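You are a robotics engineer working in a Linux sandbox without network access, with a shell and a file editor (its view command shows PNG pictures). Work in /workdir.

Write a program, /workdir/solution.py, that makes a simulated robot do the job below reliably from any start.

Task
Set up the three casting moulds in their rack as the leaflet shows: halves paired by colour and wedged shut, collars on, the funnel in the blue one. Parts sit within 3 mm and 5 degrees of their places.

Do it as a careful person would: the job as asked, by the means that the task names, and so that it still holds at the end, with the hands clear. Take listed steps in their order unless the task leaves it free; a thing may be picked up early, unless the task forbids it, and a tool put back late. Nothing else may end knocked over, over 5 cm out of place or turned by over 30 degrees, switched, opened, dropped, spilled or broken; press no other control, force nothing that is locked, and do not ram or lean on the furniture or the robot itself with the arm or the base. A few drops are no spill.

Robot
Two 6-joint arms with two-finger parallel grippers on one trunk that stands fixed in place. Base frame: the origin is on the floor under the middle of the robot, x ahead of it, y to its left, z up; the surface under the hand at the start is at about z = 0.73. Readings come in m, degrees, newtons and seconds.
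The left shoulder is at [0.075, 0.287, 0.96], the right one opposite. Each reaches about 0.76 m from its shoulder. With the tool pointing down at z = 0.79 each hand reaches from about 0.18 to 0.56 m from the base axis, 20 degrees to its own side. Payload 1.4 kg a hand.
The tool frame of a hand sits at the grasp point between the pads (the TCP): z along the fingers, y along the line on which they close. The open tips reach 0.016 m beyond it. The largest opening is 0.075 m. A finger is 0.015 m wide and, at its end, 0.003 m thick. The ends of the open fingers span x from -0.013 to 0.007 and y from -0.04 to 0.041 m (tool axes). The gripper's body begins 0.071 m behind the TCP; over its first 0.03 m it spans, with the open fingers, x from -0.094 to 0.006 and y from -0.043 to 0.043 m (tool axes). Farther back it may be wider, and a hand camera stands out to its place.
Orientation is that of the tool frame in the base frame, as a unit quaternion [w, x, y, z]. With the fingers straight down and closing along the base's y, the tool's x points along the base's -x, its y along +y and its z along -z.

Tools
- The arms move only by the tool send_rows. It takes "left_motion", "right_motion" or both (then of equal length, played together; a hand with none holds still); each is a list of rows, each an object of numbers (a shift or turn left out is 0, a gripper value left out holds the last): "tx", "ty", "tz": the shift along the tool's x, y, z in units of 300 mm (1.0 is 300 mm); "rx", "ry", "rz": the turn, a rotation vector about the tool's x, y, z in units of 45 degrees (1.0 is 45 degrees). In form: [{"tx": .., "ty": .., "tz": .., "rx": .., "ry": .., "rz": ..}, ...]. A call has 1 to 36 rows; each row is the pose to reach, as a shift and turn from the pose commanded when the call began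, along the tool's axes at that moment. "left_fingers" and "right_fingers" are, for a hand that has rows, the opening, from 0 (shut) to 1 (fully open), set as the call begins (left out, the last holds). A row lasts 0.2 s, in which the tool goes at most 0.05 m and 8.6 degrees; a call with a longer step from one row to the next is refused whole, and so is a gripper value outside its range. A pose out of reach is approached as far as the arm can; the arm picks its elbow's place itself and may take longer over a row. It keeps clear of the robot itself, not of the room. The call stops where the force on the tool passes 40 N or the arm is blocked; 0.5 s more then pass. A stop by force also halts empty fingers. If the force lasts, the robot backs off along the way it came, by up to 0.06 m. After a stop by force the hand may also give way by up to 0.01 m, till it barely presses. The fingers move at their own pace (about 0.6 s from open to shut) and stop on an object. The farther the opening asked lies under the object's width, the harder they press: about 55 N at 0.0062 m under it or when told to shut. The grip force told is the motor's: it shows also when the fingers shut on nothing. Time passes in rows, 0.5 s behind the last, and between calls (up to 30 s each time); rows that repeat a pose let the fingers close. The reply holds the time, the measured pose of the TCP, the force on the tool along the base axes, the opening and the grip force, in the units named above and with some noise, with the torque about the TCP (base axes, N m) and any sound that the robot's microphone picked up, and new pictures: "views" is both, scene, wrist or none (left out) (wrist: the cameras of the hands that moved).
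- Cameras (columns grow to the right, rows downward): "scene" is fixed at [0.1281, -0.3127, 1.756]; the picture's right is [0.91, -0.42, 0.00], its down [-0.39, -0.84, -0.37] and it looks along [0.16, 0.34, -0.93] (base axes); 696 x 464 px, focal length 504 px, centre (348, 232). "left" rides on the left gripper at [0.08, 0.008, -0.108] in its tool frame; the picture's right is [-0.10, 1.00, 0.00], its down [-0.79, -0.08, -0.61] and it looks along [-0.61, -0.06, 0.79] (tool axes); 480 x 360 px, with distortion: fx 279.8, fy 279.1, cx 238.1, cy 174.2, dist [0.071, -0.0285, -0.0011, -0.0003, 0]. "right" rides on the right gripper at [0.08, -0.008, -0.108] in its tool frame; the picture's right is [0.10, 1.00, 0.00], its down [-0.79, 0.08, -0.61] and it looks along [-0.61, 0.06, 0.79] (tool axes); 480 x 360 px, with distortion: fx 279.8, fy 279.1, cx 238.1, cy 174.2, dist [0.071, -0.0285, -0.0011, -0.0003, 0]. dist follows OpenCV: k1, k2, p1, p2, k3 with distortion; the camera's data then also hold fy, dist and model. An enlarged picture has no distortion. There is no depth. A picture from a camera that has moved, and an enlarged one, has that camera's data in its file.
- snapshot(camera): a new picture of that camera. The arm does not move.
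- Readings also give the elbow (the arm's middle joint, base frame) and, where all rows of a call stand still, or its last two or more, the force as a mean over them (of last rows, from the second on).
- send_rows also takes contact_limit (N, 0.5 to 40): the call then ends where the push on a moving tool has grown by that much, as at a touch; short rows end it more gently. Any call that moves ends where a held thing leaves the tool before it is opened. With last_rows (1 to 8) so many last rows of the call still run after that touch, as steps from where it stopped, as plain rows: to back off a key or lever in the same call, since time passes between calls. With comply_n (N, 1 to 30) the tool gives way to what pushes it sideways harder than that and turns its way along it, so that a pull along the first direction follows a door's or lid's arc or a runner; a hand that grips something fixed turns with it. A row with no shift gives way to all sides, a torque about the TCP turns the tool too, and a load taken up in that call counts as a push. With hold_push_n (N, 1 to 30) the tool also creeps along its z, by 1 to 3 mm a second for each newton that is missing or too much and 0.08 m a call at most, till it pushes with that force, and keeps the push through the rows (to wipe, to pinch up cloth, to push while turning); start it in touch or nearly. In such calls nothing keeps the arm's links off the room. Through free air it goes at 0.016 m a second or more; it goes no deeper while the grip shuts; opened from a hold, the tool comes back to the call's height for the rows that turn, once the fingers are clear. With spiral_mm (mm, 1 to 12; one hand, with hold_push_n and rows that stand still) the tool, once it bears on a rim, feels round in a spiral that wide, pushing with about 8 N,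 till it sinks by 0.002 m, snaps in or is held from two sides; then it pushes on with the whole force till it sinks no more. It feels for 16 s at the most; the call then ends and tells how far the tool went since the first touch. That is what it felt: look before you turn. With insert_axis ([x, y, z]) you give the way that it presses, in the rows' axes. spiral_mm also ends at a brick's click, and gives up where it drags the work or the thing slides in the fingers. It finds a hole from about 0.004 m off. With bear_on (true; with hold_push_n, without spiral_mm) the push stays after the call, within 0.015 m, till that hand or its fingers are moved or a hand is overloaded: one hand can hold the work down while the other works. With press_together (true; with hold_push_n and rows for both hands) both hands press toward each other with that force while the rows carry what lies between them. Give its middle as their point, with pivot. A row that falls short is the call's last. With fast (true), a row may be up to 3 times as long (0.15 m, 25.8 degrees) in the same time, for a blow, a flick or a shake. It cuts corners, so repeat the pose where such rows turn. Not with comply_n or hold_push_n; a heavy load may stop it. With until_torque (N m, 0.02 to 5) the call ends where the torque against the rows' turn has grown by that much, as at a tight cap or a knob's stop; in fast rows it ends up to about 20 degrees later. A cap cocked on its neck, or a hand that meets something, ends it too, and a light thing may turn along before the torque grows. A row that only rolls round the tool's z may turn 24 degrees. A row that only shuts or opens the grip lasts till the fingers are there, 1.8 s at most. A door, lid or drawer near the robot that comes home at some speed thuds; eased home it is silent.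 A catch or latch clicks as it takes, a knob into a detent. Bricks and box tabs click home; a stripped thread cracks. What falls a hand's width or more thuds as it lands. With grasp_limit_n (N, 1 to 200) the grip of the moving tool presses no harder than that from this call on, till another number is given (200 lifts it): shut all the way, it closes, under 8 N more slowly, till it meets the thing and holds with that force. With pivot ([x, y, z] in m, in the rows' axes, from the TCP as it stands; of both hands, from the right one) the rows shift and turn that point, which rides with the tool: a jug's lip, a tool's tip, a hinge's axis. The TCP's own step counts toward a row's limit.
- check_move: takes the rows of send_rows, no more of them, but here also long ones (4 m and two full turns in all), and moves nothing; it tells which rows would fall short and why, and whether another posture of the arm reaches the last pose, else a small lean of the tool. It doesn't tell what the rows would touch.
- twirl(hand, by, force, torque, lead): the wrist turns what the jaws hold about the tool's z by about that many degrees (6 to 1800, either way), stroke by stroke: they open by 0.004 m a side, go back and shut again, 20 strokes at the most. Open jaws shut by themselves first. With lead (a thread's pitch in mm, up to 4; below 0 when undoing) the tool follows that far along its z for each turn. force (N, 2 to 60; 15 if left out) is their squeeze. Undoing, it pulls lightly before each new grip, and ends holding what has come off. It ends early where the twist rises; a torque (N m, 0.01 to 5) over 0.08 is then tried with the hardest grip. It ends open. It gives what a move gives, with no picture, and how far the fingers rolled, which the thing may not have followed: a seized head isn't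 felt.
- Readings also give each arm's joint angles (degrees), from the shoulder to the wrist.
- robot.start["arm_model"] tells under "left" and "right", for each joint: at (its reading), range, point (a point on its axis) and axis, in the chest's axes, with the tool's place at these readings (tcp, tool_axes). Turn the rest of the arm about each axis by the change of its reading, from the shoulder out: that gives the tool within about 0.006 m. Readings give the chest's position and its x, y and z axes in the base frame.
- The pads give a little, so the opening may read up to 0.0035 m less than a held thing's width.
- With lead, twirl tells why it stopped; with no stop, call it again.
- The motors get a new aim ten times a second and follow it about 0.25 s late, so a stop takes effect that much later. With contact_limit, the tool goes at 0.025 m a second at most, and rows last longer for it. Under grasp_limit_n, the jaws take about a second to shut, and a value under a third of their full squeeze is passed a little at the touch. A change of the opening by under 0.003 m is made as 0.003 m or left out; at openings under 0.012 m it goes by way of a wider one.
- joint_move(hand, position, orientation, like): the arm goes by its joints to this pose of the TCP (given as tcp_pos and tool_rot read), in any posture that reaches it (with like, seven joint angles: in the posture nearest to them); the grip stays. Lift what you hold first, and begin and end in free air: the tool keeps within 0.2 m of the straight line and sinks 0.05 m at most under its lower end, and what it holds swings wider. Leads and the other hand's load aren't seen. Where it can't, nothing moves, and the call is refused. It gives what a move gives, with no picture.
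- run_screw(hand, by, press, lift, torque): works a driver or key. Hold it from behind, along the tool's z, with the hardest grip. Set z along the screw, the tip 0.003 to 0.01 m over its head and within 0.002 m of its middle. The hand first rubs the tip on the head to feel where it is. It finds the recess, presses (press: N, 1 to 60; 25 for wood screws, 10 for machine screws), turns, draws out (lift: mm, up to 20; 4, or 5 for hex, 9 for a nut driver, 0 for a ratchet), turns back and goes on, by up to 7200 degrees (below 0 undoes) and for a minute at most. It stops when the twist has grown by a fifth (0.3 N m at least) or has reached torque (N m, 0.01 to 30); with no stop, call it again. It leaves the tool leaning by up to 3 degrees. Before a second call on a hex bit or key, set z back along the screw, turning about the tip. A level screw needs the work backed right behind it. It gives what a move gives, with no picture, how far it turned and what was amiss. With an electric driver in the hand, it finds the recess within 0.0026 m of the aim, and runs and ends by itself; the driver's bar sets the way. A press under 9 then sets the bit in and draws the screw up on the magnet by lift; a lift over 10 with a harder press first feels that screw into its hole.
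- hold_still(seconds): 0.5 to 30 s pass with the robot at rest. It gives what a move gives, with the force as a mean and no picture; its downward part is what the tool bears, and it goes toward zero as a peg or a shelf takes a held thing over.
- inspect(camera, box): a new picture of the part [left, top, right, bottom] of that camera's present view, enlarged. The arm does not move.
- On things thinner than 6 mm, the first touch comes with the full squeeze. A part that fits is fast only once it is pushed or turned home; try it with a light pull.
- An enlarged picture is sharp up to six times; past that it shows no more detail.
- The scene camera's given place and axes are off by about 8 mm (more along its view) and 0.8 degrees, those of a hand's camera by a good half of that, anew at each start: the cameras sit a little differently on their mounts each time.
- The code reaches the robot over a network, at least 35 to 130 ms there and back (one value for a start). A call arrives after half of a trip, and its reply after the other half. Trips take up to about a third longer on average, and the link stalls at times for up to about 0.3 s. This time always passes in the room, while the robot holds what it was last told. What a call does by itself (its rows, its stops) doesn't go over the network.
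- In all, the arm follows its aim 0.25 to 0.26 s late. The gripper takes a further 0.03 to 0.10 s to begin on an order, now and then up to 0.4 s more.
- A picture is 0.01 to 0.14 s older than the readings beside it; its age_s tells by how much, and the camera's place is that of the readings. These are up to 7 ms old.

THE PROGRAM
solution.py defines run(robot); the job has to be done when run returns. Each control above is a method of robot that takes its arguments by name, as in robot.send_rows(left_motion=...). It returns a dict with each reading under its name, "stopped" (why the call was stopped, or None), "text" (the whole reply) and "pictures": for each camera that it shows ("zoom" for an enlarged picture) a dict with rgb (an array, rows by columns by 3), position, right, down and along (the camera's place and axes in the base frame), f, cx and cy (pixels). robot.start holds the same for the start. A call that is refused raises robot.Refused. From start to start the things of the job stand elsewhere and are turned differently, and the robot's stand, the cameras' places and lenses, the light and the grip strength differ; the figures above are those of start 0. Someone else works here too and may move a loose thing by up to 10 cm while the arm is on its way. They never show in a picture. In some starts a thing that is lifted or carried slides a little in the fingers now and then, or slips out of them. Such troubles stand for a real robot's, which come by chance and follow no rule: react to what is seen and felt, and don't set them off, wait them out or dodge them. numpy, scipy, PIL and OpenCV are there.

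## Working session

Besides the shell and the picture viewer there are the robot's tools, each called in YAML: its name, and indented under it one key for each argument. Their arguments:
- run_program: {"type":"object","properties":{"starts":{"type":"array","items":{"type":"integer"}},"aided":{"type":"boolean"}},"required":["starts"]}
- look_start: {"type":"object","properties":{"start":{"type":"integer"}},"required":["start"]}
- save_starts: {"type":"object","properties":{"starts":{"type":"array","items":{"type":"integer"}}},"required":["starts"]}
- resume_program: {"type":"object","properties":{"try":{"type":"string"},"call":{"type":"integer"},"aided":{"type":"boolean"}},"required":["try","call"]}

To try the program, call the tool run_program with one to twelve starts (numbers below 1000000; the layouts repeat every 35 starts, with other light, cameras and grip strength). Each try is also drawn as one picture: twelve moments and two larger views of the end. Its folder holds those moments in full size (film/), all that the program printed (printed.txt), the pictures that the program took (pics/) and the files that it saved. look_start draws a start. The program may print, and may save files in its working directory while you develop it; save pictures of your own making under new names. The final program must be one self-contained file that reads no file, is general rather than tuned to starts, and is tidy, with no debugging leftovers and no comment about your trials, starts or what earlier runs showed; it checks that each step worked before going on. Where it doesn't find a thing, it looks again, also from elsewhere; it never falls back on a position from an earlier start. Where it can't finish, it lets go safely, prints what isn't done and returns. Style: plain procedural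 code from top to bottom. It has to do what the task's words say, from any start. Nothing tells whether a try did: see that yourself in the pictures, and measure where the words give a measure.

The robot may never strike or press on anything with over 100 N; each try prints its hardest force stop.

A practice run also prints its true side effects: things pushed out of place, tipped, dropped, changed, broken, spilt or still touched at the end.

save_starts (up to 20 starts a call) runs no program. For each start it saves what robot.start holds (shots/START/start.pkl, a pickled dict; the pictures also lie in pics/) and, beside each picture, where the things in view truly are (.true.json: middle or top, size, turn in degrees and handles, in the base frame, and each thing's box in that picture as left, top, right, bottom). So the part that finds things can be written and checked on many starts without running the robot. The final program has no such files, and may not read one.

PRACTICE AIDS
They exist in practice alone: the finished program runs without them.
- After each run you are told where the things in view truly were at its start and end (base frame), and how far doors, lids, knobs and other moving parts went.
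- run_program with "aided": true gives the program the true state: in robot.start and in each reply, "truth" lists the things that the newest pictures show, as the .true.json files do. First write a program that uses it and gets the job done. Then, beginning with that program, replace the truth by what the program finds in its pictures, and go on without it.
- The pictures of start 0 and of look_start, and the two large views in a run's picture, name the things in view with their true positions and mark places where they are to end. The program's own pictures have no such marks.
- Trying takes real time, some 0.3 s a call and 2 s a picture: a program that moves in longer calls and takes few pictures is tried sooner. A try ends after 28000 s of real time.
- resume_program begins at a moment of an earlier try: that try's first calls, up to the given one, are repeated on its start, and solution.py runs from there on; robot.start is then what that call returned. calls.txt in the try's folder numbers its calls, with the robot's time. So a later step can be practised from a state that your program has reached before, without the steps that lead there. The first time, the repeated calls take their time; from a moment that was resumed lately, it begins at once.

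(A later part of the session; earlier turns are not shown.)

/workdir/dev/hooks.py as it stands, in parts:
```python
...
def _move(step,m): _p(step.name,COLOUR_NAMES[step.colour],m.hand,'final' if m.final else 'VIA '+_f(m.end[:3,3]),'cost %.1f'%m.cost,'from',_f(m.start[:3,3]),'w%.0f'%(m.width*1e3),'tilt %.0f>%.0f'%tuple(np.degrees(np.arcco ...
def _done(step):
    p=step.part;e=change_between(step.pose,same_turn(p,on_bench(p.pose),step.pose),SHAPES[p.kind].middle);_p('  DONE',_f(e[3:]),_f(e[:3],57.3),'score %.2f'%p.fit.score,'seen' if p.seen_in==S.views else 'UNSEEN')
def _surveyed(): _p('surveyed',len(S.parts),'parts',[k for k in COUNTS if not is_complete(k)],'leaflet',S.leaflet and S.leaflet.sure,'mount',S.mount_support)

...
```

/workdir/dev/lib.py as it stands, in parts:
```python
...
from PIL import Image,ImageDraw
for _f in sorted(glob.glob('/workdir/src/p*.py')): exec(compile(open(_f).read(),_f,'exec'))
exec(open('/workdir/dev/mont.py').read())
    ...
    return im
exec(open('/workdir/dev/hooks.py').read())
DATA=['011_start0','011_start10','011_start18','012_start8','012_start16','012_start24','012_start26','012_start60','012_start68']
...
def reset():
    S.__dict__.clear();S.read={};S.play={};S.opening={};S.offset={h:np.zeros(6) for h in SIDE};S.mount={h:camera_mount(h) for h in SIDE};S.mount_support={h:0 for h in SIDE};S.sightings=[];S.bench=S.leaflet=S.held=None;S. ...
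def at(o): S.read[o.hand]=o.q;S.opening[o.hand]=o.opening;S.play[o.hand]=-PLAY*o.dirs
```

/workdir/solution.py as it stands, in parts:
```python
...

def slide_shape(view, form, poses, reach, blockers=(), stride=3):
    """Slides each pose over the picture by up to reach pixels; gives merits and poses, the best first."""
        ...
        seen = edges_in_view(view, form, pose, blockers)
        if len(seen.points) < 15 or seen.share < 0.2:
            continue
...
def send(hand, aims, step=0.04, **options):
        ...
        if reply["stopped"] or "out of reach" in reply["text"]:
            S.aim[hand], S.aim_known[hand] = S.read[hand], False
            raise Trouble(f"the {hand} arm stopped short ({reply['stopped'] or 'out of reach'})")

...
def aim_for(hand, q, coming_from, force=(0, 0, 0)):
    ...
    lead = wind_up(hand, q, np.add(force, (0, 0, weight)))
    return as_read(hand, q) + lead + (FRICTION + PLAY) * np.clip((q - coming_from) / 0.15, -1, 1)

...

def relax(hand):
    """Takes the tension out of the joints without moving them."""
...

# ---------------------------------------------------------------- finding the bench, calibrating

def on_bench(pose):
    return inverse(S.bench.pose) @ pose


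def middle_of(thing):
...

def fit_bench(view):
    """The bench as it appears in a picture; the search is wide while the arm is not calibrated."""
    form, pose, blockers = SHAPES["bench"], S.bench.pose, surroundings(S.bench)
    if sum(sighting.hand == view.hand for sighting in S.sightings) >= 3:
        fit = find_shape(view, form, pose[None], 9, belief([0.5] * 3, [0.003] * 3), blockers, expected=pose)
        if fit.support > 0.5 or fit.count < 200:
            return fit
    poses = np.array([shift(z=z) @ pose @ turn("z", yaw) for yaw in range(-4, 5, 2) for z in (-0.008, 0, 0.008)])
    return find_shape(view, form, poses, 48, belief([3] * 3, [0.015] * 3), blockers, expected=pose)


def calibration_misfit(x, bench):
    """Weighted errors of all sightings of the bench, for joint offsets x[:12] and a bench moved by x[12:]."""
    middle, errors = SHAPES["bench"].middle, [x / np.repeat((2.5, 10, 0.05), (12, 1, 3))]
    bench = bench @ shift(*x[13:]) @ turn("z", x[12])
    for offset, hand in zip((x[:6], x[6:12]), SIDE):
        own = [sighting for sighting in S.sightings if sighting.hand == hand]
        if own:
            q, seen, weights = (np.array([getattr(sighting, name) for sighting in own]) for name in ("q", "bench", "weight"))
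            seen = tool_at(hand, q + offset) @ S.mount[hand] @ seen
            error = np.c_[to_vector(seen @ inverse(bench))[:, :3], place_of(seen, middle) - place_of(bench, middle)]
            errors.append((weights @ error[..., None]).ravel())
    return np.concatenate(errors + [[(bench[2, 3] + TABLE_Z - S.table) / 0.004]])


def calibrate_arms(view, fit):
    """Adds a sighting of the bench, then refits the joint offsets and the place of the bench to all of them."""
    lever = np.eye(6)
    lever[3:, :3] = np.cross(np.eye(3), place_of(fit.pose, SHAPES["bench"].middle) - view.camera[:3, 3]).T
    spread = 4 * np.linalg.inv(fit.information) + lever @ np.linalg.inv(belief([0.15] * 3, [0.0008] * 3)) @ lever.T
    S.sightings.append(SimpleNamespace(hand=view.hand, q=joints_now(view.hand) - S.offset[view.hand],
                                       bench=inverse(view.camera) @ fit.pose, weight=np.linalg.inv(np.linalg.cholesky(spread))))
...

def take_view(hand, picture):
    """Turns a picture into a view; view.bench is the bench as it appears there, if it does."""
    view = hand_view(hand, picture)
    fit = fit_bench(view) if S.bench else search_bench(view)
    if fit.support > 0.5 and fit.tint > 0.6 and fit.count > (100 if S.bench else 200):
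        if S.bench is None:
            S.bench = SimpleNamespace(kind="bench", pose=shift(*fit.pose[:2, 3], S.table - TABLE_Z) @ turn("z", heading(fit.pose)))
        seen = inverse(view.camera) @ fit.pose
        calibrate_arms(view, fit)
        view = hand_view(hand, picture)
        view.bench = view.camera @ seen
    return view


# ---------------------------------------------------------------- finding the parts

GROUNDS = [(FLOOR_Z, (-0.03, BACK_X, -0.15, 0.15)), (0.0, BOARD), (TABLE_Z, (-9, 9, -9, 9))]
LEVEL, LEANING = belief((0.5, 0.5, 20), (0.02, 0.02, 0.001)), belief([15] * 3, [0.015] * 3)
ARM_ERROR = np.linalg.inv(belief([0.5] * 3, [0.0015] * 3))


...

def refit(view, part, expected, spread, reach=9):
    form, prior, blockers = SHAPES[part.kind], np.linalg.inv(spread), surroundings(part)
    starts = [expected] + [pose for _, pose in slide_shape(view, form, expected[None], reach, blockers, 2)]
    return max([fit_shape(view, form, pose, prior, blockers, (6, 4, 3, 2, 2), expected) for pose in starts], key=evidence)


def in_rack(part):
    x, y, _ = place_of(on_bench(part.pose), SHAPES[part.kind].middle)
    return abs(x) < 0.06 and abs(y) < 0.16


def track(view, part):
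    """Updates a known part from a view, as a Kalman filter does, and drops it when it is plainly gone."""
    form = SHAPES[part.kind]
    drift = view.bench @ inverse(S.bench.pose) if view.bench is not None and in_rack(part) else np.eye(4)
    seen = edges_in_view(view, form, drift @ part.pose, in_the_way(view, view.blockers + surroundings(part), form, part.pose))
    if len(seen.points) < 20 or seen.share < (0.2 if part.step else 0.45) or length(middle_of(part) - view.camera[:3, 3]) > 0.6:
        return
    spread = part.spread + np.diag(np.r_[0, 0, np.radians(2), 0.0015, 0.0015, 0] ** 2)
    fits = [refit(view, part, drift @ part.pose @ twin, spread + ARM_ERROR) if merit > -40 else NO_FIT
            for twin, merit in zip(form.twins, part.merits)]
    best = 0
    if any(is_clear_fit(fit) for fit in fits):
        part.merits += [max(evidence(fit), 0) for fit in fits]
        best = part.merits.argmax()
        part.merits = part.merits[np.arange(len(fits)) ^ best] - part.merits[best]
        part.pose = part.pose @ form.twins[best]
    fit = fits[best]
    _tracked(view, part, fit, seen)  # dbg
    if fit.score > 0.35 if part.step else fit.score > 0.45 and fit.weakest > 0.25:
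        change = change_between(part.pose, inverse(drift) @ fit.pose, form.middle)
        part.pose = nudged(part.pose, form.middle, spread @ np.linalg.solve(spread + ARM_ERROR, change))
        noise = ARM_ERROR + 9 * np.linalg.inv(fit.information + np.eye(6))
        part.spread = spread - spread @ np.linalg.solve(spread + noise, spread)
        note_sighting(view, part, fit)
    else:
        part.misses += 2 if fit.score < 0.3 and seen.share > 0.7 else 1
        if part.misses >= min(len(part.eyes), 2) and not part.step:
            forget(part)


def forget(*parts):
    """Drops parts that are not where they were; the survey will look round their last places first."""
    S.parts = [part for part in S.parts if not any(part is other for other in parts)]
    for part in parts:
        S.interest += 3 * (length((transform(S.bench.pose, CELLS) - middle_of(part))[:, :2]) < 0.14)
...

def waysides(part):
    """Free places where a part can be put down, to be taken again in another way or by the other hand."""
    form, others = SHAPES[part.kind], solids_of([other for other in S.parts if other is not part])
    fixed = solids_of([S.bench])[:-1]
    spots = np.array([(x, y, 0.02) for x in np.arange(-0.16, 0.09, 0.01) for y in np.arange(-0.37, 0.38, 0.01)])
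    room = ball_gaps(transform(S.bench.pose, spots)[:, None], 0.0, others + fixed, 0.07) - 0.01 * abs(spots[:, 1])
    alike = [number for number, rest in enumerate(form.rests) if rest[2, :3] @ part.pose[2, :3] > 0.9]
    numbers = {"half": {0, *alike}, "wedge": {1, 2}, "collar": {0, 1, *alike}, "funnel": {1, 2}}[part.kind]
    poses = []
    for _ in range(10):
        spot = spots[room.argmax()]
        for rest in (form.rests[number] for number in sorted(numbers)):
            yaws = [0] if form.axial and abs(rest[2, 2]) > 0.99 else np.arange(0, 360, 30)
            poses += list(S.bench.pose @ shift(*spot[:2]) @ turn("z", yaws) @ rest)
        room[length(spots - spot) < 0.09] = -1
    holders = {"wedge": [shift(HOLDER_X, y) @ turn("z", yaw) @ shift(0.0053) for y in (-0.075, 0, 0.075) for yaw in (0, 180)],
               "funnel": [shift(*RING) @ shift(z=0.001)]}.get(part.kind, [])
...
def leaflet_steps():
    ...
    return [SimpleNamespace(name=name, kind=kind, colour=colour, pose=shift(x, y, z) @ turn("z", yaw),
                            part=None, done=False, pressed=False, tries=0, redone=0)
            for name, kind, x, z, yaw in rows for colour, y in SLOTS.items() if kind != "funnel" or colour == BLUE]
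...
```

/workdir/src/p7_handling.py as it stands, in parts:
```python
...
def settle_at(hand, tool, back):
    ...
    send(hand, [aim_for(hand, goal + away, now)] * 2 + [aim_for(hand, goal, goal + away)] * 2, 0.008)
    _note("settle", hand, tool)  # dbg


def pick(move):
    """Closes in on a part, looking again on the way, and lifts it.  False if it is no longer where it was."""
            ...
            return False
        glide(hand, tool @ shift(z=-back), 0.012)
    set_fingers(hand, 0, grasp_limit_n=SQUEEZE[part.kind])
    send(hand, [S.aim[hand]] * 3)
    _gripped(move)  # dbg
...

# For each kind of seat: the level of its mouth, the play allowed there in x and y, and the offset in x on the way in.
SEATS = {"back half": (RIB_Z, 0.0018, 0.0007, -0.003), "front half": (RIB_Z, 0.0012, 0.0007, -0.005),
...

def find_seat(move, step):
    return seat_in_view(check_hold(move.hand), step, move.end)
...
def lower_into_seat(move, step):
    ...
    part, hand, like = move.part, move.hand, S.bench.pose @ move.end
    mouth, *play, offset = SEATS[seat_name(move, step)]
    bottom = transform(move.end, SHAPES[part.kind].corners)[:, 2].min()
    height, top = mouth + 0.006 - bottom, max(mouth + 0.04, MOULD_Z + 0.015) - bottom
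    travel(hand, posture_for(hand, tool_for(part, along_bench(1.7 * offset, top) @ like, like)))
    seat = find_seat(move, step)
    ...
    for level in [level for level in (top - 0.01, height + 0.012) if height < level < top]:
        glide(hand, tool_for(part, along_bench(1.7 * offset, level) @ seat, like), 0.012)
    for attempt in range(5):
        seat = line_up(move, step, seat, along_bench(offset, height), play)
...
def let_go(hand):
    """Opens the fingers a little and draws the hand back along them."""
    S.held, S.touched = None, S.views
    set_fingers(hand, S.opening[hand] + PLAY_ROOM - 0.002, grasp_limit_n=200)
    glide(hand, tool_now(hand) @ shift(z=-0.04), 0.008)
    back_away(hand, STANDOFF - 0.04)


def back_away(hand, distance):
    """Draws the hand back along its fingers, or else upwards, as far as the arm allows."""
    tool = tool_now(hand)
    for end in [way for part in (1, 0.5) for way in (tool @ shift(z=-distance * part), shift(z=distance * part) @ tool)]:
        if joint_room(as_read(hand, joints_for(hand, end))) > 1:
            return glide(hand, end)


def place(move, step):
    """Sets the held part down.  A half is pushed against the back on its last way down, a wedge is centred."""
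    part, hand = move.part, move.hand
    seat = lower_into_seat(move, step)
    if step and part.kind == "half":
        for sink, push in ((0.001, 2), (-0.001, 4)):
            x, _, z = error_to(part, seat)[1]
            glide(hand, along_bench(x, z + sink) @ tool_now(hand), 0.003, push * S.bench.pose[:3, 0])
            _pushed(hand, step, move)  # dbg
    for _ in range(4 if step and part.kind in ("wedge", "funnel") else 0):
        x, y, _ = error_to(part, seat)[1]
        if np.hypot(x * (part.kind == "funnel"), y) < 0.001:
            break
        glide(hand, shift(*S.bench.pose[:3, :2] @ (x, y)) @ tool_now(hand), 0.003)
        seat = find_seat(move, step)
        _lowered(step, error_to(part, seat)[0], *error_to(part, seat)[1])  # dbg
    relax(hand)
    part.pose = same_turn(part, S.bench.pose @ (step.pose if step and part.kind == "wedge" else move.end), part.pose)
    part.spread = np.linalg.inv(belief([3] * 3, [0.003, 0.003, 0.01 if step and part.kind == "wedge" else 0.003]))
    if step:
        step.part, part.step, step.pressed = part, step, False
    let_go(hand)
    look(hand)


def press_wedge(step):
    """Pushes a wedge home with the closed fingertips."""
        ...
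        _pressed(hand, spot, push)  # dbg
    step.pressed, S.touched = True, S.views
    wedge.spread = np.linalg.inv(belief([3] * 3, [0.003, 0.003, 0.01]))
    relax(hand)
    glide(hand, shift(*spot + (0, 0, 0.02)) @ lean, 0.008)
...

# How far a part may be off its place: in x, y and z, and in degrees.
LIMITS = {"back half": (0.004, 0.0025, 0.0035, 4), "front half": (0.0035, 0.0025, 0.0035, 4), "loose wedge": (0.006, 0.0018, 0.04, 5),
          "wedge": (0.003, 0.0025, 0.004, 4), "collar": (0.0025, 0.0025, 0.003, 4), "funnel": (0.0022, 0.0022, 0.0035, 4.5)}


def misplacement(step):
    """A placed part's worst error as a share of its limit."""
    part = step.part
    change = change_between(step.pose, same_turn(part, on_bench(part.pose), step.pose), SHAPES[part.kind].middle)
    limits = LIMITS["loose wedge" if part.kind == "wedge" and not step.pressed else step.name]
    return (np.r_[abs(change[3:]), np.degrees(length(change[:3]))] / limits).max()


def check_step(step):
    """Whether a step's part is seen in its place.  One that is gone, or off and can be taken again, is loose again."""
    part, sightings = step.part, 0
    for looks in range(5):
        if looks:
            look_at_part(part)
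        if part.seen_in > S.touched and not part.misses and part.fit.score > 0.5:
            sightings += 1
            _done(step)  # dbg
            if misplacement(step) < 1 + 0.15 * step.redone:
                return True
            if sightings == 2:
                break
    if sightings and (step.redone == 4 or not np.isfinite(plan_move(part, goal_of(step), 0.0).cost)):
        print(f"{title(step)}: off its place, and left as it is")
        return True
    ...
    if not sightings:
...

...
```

View /workdir/tmp/a.png

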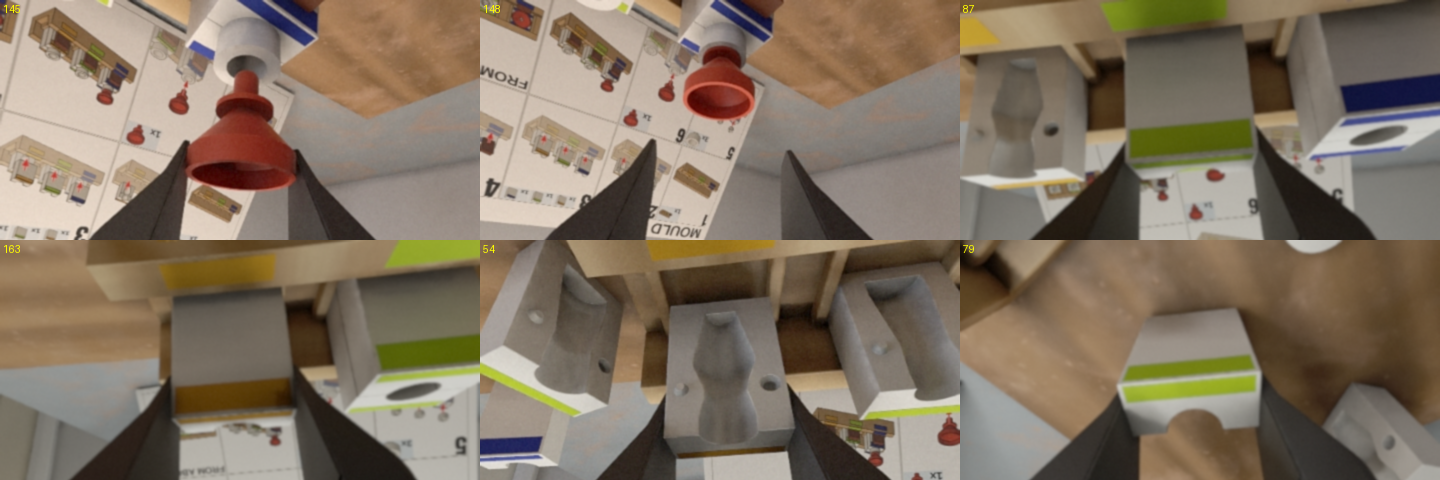

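```bash
cd /workdir && cat > tmp/ed.py <<'EOF'
def sub(f,a,b,n=1):
    f='/workdir/src/'+{'1':'p1_frames','2':'p2_shapes','3':'p3_vision','4':'p4_motion','5':'p5_seeing','6':'p6_planning','7':'p7_handling'}[str(f)]+'.py'
    s=open(f).read();assert s.count(a)>=1,(f,a);open(f,'w').write(s.replace(a,b) if n==0 else s.replace(a,b,n))
def fn(f,name,new):
    """replace the top-level function name"""
    import re
    f='/workdir/src/'+{'1':'p1_frames','2':'p2_shapes','3':'p3_vision','4':'p4_motion','5':'p5_seeing','6':'p6_planning','7':'p7_handling'}[str(f)]+'.py'
    s=open(f).read();i=s.index('\ndef '+name+'(')+1;m=re.search(r'\n\n\n(?=\S)',s[i:]);j=i+m.start() if m else len(s.rstrip('\n'))
    open(f,'w').write(s[:i]+new.strip('\n')+s[j:] if new else s[:i]+s[j:].lstrip('\n'))
EOF
python - <<'EOF'
exec(open('/workdir/tmp/ed.py').read())
sub(4,'''            S.aim[hand], S.aim_known[hand] = S.read[hand], False
''','''            S.aim, S.aim_known = dict(S.read), dict.fromkeys(SIDE, False)
''')
sub(4,'return as_read(hand, q) + lead + (FRICTION','return as_read(hand, q) + lead + S.trim[hand] + (FRICTION')
sub(4,'''def relax(hand):''','''def expect_at(hand, tool):
    """It is a Trouble if the tool has been held up on a way that should have been free."""
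    if length(tool_now(hand)[:3, 3] - tool[:3, 3]) > 0.008:
        raise Trouble(f"the {hand} hand met something on its way")


def relax(hand):''')
fn(4,'travel','''
def back_away(hand, distance):
    """Draws the hand back along its fingers, or else upwards, as far as the arm allows."""
    tool = tool_now(hand)
    for end in [way for part in (1, 0.5) for way in (tool @ shift(z=-distance * part), shift(z=distance * part) @ tool)]:
        if joint_room(as_read(hand, joints_for(hand, end))) > 1:
            return glide(hand, end)


def travel(hand, goal, opening=None):
    """Brings an arm to a posture through free air, after the other arm has made way."""
    if goal is not PARKED and joint_distance(joints_now(OTHER[hand]), PARKED) > 15:
        travel(OTHER[hand], PARKED)
    held, width = held_by(hand), max(S.opening[hand], opening or 0)
    load = transform(held.grip, outer_points(held.kind)) if held else None
    for attempt in range(3):
        start = joints_now(hand)
        route = find_route(hand, start, goal, width, obstacles(held), load)
        if route:
            break
        if arm_gaps(hand, start, width, obstacles(held) + [moved_solid(S.bench.pose, LOOSE_ZONE)], load) < 0.015:
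            back_away(hand, 0.04)
    else:
        raise Trouble(f"no clear way for the {hand} arm")
    S.trim[hand] *= 0.5
    before = ([start] + route)[-2]
    last_aim = aim_for(hand, goal, before)
    corners = [as_read(hand, q) for q in route[:-1] for _ in range(2)]
    near_goal = last_aim + (before - goal) * min(0.3, 2 / (joint_distance(before, goal) + 1e-6))
    fingers = {hand + "_fingers": min(1.0, opening / OPEN)} if opening is not None else {}
    send(hand, corners + [near_goal, last_aim, last_aim], 0.03 if held else 0.045, **fingers)
    if not S.aim_known[hand]:
        regain_aim(hand)
''')
fn(7,'back_away','')
sub(7,'''    _note("settle", hand, tool)  # dbg
''','''    _note("settle", hand, tool)  # dbg
    expect_at(hand, tool)
    S.trim[hand] += 0.4 * np.clip(goal - joints_now(hand), -0.6, 0.6)
''')
sub(7,'''        glide(hand, tool @ shift(z=-back), 0.012)
''','''        glide(hand, tool @ shift(z=-back), 0.012)
        expect_at(hand, tool @ shift(z=-back))
''')
sub(7,'''finger_mask={}, last_view={},
''','''finger_mask={}, last_view={},
                      trim={hand: np.zeros(6) for hand in SIDE},
''')
# seats
s=open('src/p7_handling.py').read();i=s.index('# For each kind of seat');j=s.index('def find_seat')
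s=s[:i]+'''# For each kind of seat: the level of its mouth, the play allowed there in x and y, and the offset in x there and above.
SEATS = {"back half": (RIB_Z, 0.0018, 0.0007, -0.003, -0.006), "front half": (RIB_Z, 0.0012, 0.0007, -0.005, -0.0085),
         "wedge": (0.062, 0.0012, 0.001, 0, -0.008), "collar": (MOULD_Z, 0.0007, 0.0007, 0, 0), "funnel": (0.123, 0.001, 0.001, 0, 0),
         "holder": (0.024, 0.0015, 0.0015, 0, 0), "board": (0.004, 0.004, 0.004, 0, 0)}


'''+s[j:]
open('src/p7_handling.py','w').write(s)
sub(7,'mouth, *play, offset = SEATS','mouth, *play, offset, wide = SEATS')
sub(7,'along_bench(1.7 * offset, top)','along_bench(wide, top)')
sub(7,'''        glide(hand, tool_for(part, along_bench(1.7 * offset, level) @ seat, like), 0.012)
''','''        tool = tool_for(part, along_bench(wide, level) @ seat, like)
        glide(hand, tool, 0.012)
        expect_at(hand, tool)
''')
sub(7,'''    part.pose = same_turn(part, S.bench.pose @ (step.pose if step and part.kind == "wedge" else move.end), part.pose)
    part.spread = np.linalg.inv(belief([3] * 3, [0.003, 0.003, 0.01 if step and part.kind == "wedge" else 0.003]))
    if step:
        step.part, part.step, step.pressed = part, step, False
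''','''    end = shift(z=0.005) @ step.pose if step and part.kind == "wedge" else move.end
    part.pose = same_turn(part, S.bench.pose @ end, part.pose)
    if step:
        step.part, part.step, step.presses = part, step, 0
    doubt(part)
''')
sub(7,'''    S.held, S.touched = None, S.views
''','''    S.held = None
''')
sub(7,'''    step.pressed, S.touched = True, S.views
    wedge.spread = np.linalg.inv(belief([3] * 3, [0.003, 0.003, 0.01]))
''','''    step.presses += 1
    wedge.pose = S.bench.pose @ shift(0, on_bench(wedge.pose)[1, 3] - step.pose[1, 3]) @ step.pose
    for name in ("back half", "front half", "wedge"):
        doubt(step_of(name, step.colour).part)
''')
sub(7,'''def place(move, step):''','''def doubt(part):
    """Widens the belief about a part that has been touched."""
    angles, shifts = ((6, 3, 3), (0.003, 0.004, 0.007)) if part.kind == "wedge" and part.step else ([3] * 3, [0.003] * 3)
    part.spread, part.misses = np.linalg.inv(belief(angles, shifts, S.bench.pose)), 0


def place(move, step):''')
s=open('src/p7_handling.py').read();i=s.index('# How far a part may be off');j=s.index('# ---------------------------------------------------------------- the job')
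s=s[:i]+'''# How far a part may be off its place: in x, y and z, and in degrees.
LIMITS = {"back half": (0.004, 0.003, 0.004, 6), "front half": (0.004, 0.003, 0.004, 6), "loose wedge": (0.008, 0.0022, 0.04, 6),
          "wedge": (0.0035, 0.0027, 0.004, 4.5), "collar": (0.003, 0.003, 0.003, 4.5), "funnel": (0.0025, 0.0025, 0.0035, 4.5)}


def misplacement(step):
    """A placed part's errors and their uncertainties, as shares of its limits."""
    part = step.part
    change = change_between(step.pose, same_turn(part, on_bench(part.pose), step.pose), SHAPES[part.kind].middle)
    axes = np.kron(np.eye(2), S.bench.pose[:3, :3])
    unsure = np.sqrt(np.diag(axes.T @ part.spread @ axes)) * (1, 1, not SHAPES[part.kind].axial, 1, 1, 1)
    *shifts, angle = LIMITS["loose wedge" if part.kind == "wedge" and not step.presses else step.name]
    limits = np.r_[[np.radians(angle)] * 3, shifts] * (1 + 0.1 * step.redone)
    return abs(change) / limits, unsure / limits


def check_step(step):
    """Looks at a placed part until it is clear whether it sits in its place; None if it does not show at all."""
    for looks in range(5):
        if looks:
            look_at_part(step.part)
        error, unsure = misplacement(step)
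        _done(step, error, unsure)  # dbg
        if not step.part.misses and ((error + 1.3 * unsure).max() < 1 or (error - 2 * unsure).max() > 1 and looks):
            break
    return error.max() < 1 if unsure.max() < 0.7 and step.part.misses < 3 else None


def take_back(step, verdict):
    """Makes a misplaced part a loose one again; False if there is no way to do better."""
    part = step.part
    if verdict is not None and (step.redone == 4 or not np.isfinite(plan_move(part, goal_of(step), 0.0).cost)):
        return False
    step.part, part.step, step.redone, S.upset = None, None, step.redone + 1, True
    if verdict is None:
        forget(part)
    return True


def put_aside(part):
    """Puts the held part down at a free place, if need be just as it sits in the fingers."""
    hand, goal = part.hand, any_wayside(part)
    grasp = SimpleNamespace(tools=inverse(part.grip)[None], widths=np.array([part.width]))
    hanging = turn("z", np.arange(0, 360, 30)) @ DOWN @ part.grip
    hanging = shift(z=-transform(hanging[0], SHAPES[part.kind].corners)[:, 2].min()) @ hanging
    poses = np.concatenate([S.bench.pose @ shift(*spot) @ hanging for spot in free_spots(part)[:5]])
    places = [goal, SimpleNamespace(poses=poses, costs=5 + S.random.rand(len(poses)))]
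    costs, numbers = best_access(grasp, places, obstacles(part), 0.001, [hand])
    if not np.isfinite(costs).any():
        raise Trouble(f"no free place for the {part.kind}")
    end = places[costs.argmin()].poses[numbers[costs.argmin(), 0]]
    place(SimpleNamespace(part=part, hand=hand, width=part.width, end=on_bench(end)), None)


def doubt_steps():
    for step in S.steps:
        if step.part and not step.firm:
            step.done = False
            doubt(step.part)


def free_hands():
    """After a trouble: puts down what is still held and takes the hands out of the things."""
    for attempt in range(5):
        try:
            take_readings(S.robot.hold_still(seconds=1.0))
            if S.held and (S.opening[S.held.hand] < 0.004 or attempt == 4):
                forget(S.held)
                S.held, S.upset = None, True
            for hand in SIDE:
                near = obstacles(held_by(hand)) + [moved_solid(S.bench.pose, LOOSE_ZONE)]
                if held_by(hand):
                    if ball_gaps(transform(S.held.pose, outer_points(S.held.kind)), 0.0, near) < 0.01:
                        glide(hand, shift(z=0.05) @ tool_now(hand), 0.01)
                    look(hand)
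                    put_aside(S.held)
                elif attempt == 4 or arm_gaps(hand, joints_now(hand), S.opening[hand], near) < 0.005:
                    let_go(hand)
            return
        except Trouble as trouble:
            print(trouble)


'''+s[j:]
open('src/p7_handling.py','w').write(s)
sub(7,'views=0, touched=0, upset','views=0, upset')
fn(7,'is_covered','')
fn(7,'work_on','''
def work_on(step):
    """One go at a step: brings its part there if need be, and checks it."""
    if step.part is None:
        step.tries += 1
        survey(COUNTS, 8)
        if not candidates(step):
            survey([step.kind], 16)
        move = choose_move(step)
        _move(step, move)  # dbg
        if not pick(move):
            return back_away(move.hand, 0.06)
        place(move, step if move.final else None)
        if not move.final:
            return
    verdict = check_step(step)
    while step.kind == "wedge" and step.presses < 3 and (verdict if not step.presses else verdict is not None and stands_high(step)):
        press_wedge(step)
        verdict = check_step(step)
    if not verdict:
        print(f"{title(step)}: not in its place")
        if take_back(step, verdict):
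            return
        if step.kind == "wedge" and not step.presses:
            return press_wedge(step)
    step.done, step.good = True, bool(verdict)
    for name in ("back half", "front half", "wedge") if step.kind == "wedge" else ():
        step_of(name, step.colour).firm = True


def stands_high(step):
    return on_bench(step.part.pose)[2, 3] > step.pose[2, 3] + 0.0028
''')
sub(7,'''                S.touched = S.views
                for step in S.steps:
                    step.done = False
''','''                doubt_steps()
''')
sub(7,'''                    free_hands()
''','''                    free_hands()
                    doubt_steps()
''')
sub(7,'if not step.done]\n    print','if not (step.done and step.good)]\n    print')
sub(6,'part=None, done=False, pressed=False, tries=0, redone=0)','part=None, done=False, good=False, firm=False, presses=0, tries=0, redone=0)')
sub(6,'''def waysides(part):
    """Free places where a part can be put down, to be taken again in another way or by the other hand."""
    form, others = SHAPES[part.kind], solids_of([other for other in S.parts if other is not part])
    fixed = solids_of([S.bench])[:-1]
    spots = np.array([(x, y, 0.02) for x in np.arange(-0.16, 0.09, 0.01) for y in np.arange(-0.37, 0.38, 0.01)])
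    room = ball_gaps(transform(S.bench.pose, spots)[:, None], 0.0, others + fixed, 0.07) - 0.01 * abs(spots[:, 1])
''','''def free_spots(part):
    """Points of the board with room round them for a part, the roomiest first."""
    solids = solids_of([other for other in S.parts if other is not part]) + solids_of([S.bench])[:-1]
    spots, chosen = np.array([(x, y, 0.02) for x in np.arange(-0.16, 0.09, 0.01) for y in np.arange(-0.37, 0.38, 0.01)]), []
    room = ball_gaps(transform(S.bench.pose, spots)[:, None], 0.0, solids, 0.07) - 0.01 * abs(spots[:, 1])
    for _ in range(10):
        chosen.append(spots[room.argmax(), :2])
        room[length(spots[:, :2] - chosen[-1]) < 0.09] = -1
    return chosen


def waysides(part):
    """Free places where a part can be put down, to be taken again in another way or by the other hand."""
    form, others = SHAPES[part.kind], solids_of([other for other in S.parts if other is not part])
    fixed = solids_of([S.bench])[:-1]
''')
sub(6,'''    for _ in range(10):
        spot = spots[room.argmax()]
        for rest''','''    for spot in free_spots(part):
        for rest''')
sub(6,'''shift(*spot[:2]) @ turn("z", yaws) @ rest)
        room[length(spots - spot) < 0.09] = -1
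''','''shift(*spot) @ turn("z", yaws) @ rest)
''')
# seeing
fn(5,'fit_bench','''
def fit_bench(view):
    """The bench as it appears in a picture; the search is wide while the arm is not calibrated."""
    halves = [step.part for step in S.steps if step.firm and step.kind == "half"]
    form, pose, blockers = SimpleNamespace(**vars(SHAPES["bench"])), S.bench.pose, surroundings(S.bench, *halves)
    for half in halves:
        seat = shift(0, np.clip(on_bench(half.pose)[1, 3] - half.step.pose[1, 3], -0.001, 0.001)) @ half.step.pose
        form.edges = np.vstack([form.edges, moved_edges(seat, SHAPES["half"].edges[::2])])
        form.solids = form.solids + [moved_solid(seat, SHAPES["half"].solids[0])]
    if sum(sighting.hand == view.hand for sighting in S.sightings) >= 3:
        starts = [pose] + [start for _, start in slide_shape(view, form, pose[None], 9, blockers, 3, 0.0)]
        fit = max([fit_shape(view, form, start, ARM_BELIEF, blockers, expected=pose) for start in starts], key=evidence)
        if fit.support > 0.5 or fit.count < 200:
            return fit
    poses = np.array([shift(z=z) @ pose @ turn("z", yaw) for yaw in range(-4, 5, 2) for z in (-0.008, 0, 0.008)])
    return find_shape(view, form, poses, 48, belief([3] * 3, [0.015] * 3), blockers, expected=pose)


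def spread_at(spread, lever):
    """The covariance of a pose, given about one point, about the point that lies a lever further on."""
    carry = np.eye(6)
    carry[3:, :3] = np.cross(np.eye(3), lever).T
    return carry @ spread @ carry.T
''')
sub(5,'''# ---------------------------------------------------------------- finding the bench, calibrating
''','''# ---------------------------------------------------------------- finding the bench, calibrating

ARM_BELIEF = belief([0.5] * 3, [0.003] * 3)
ARM_ERROR, CAMERA_ERROR = np.linalg.inv(belief([0.5] * 3, [0.002] * 3)), np.linalg.inv(belief([0.15] * 3, [0.0006] * 3))

''')
sub(5,'''ARM_ERROR = np.linalg.inv(belief([0.5] * 3, [0.0015] * 3))
''','')
sub(5,'''    lever = np.eye(6)
    lever[3:, :3] = np.cross(np.eye(3), place_of(fit.pose, SHAPES["bench"].middle) - view.camera[:3, 3]).T
    spread = 4 * np.linalg.inv(fit.information) + lever @ np.linalg.inv(belief([0.15] * 3, [0.0008] * 3)) @ lever.T
''','''    lever = place_of(fit.pose, SHAPES["bench"].middle) - view.camera[:3, 3]
    spread = 4 * np.linalg.inv(fit.information) + 1.5 * spread_at(CAMERA_ERROR, lever)
''')
fn(5,'take_view','''
def take_view(hand, picture):
    """Turns a picture into a view; view.bench is the bench as it appears there, if it does."""
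    view = hand_view(hand, picture)
    fit = fit_bench(view) if S.bench else search_bench(view)
    glimpse = S.leaflet and fit.support > 0.6 and fit.count > 35
    if fit.support > 0.5 and fit.tint > 0.6 and fit.count > (100 if S.bench else 200):
        if S.bench is None:
            S.bench = SimpleNamespace(kind="bench", pose=shift(*fit.pose[:2, 3], S.table - TABLE_Z) @ turn("z", heading(fit.pose)))
        seen = inverse(view.camera) @ fit.pose
        calibrate_arms(view, fit)
        view = hand_view(hand, picture)
        view.bench = view.camera @ seen
    elif glimpse:
        view.bench = fit.pose
    if view.bench is not None:
        view.bench_spread = np.linalg.inv(fit.information / 4 + ARM_BELIEF)
    return view
''')
fn(5,'refit','''
def refit(view, part, expected, spread, reach=9):
    """The best fit of a part near an expected pose, with more starts along a direction in which that is uncertain."""
    form, prior, blockers = SHAPES[part.kind], np.linalg.inv(spread), surroundings(part)
    sizes, directions = np.linalg.eigh(spread[3:, 3:])
    extra = [shift(*directions[:, 2] * np.sqrt(sizes[2]) * side) @ expected for side in (-1, 1, 2) if sizes[2] > 0.006 ** 2]
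    starts = [expected] + [pose for _, pose in slide_shape(view, form, np.array([expected] + extra), reach, blockers, 2)]
    return max([fit_shape(view, form, pose, prior, blockers, (6, 4, 3, 2, 2), expected) for pose in starts], key=evidence)
''')
fn(5,'track','''
def track(view, part):
    """Updates a known part from a view, as a Kalman filter does, and drops it when it is plainly gone."""
    form, drift, error, spread = SHAPES[part.kind], np.eye(4), ARM_ERROR, part.spread
    if view.bench is not None and in_rack(part):
        drift = view.bench @ inverse(S.bench.pose)
        error = spread_at(view.bench_spread, middle_of(part) - middle_of(S.bench)) + CAMERA_ERROR
    seen = edges_in_view(view, form, drift @ part.pose, in_the_way(view, view.blockers + surroundings(part), form, part.pose))
    if len(seen.points) < 20 or seen.share < (0.2 if part.step else 0.45) or length(middle_of(part) - view.camera[:3, 3]) > 0.6:
        return
    if not part.step:
        spread = spread + np.diag(np.r_[0, 0, np.radians(2), 0.0015, 0.0015, 0] ** 2)
    fits = [refit(view, part, drift @ part.pose @ twin, spread + error) if merit > -40 else NO_FIT
            for twin, merit in zip(form.twins, part.merits)]
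    best = 0
    if any(is_clear_fit(fit) for fit in fits):
        part.merits += [max(evidence(fit), 0) for fit in fits]
        best = part.merits.argmax()
        part.merits = part.merits[np.arange(len(fits)) ^ best] - part.merits[best]
        part.pose = part.pose @ form.twins[best]
    fit = fits[best]
    _tracked(view, part, fit, seen)  # dbg
    if fit.score > 0.45 and (part.step or fit.weakest > 0.25):
        distrust, prior = 6 + 40 * ramp(fit.score, 0.7, 0.45), np.linalg.inv(spread + error)
        gain = spread @ np.linalg.inv(spread + error + distrust * np.linalg.inv(fit.information + np.eye(6)))
        change = change_between(part.pose, inverse(drift) @ fit.pose, form.middle)
        measured = change + np.linalg.solve(fit.information + np.eye(6), prior @ change)
        part.pose, part.spread = nudged(part.pose, form.middle, gain @ measured), spread - gain @ spread
        note_sighting(view, part, fit)
    else:
        part.misses += 2 if fit.score < 0.3 and seen.share > 0.7 else 1
        if part.misses >= min(len(part.eyes), 2) and not part.step:
            forget(part)
''')
sub(3,'def slide_shape(view, form, poses, reach, blockers=(), stride=3):','def slide_shape(view, form, poses, reach, blockers=(), stride=3, least_share=0.2):')
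sub(3,'seen.share < 0.2:','seen.share < least_share:')
EOF
python - <<'EOF'
s=open('/workdir/dev/hooks.py').read()
i=s.rindex('def _done(step):')
s=s[:i]+'''def _done(step,error,unsure):
    p=step.part;e=change_between(step.pose,same_turn(p,on_bench(p.pose),step.pose),SHAPES[p.kind].middle);t=_truth_near(p)
    _p('  CHECK',step.name,COLOUR_NAMES[step.colour][0],_f(e[3:]),_f(e[:3],57.3),'e%.2f u%.2f'%(error.max(),unsure.max()),'s%.2f n%d'%(p.fit.score,p.fit.count) if p.seen_in==S.views else 'UNSEEN m%d'%p.misses,*(('TRUE',_f(change_between(step.pose,t[0],SHAPES[p.kind].middle)[3:]),t[1]) if t else ()))
'''
i=s.index('def _done(step):');j=s.index('def _surveyed')
s=s[:i]+s[j:]
open('/workdir/dev/hooks.py','w').write(s)
EOF
sed -i 's/S.upset=False;S.touched=0;/S.upset=False;S.trim={h:np.zeros(6) for h in SIDE};/' dev/lib.py
sed -i 's/S.last_view={}$/S.last_view={};[vars(s).setdefault("firm",False) for s in S.steps]/' tmp/v1.py
./build.sh dev/main.py && python tmp/k4.py; python -m pyflakes solution.py 2>&1 | head
```

```text
015_start2 145 0.96 1.00 19 (1.2 -0.6 -0.3)
015_start2 148 0.90 0.97 26 (1.1 0.2 0.8)
015_start0 87 0.77 0.98 106 (-1.7 -1.6 0.2)
015_start0 163 0.76 0.99 123 (-1.6 -1.3 0.1)
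014_start2 54 0.70 0.98 101 (-1.0 -0.5 0.6)
015_start0 79 0.66 0.99 27 (1.6 -0.6 0.3)
python3.13: No module named pyflakes
```

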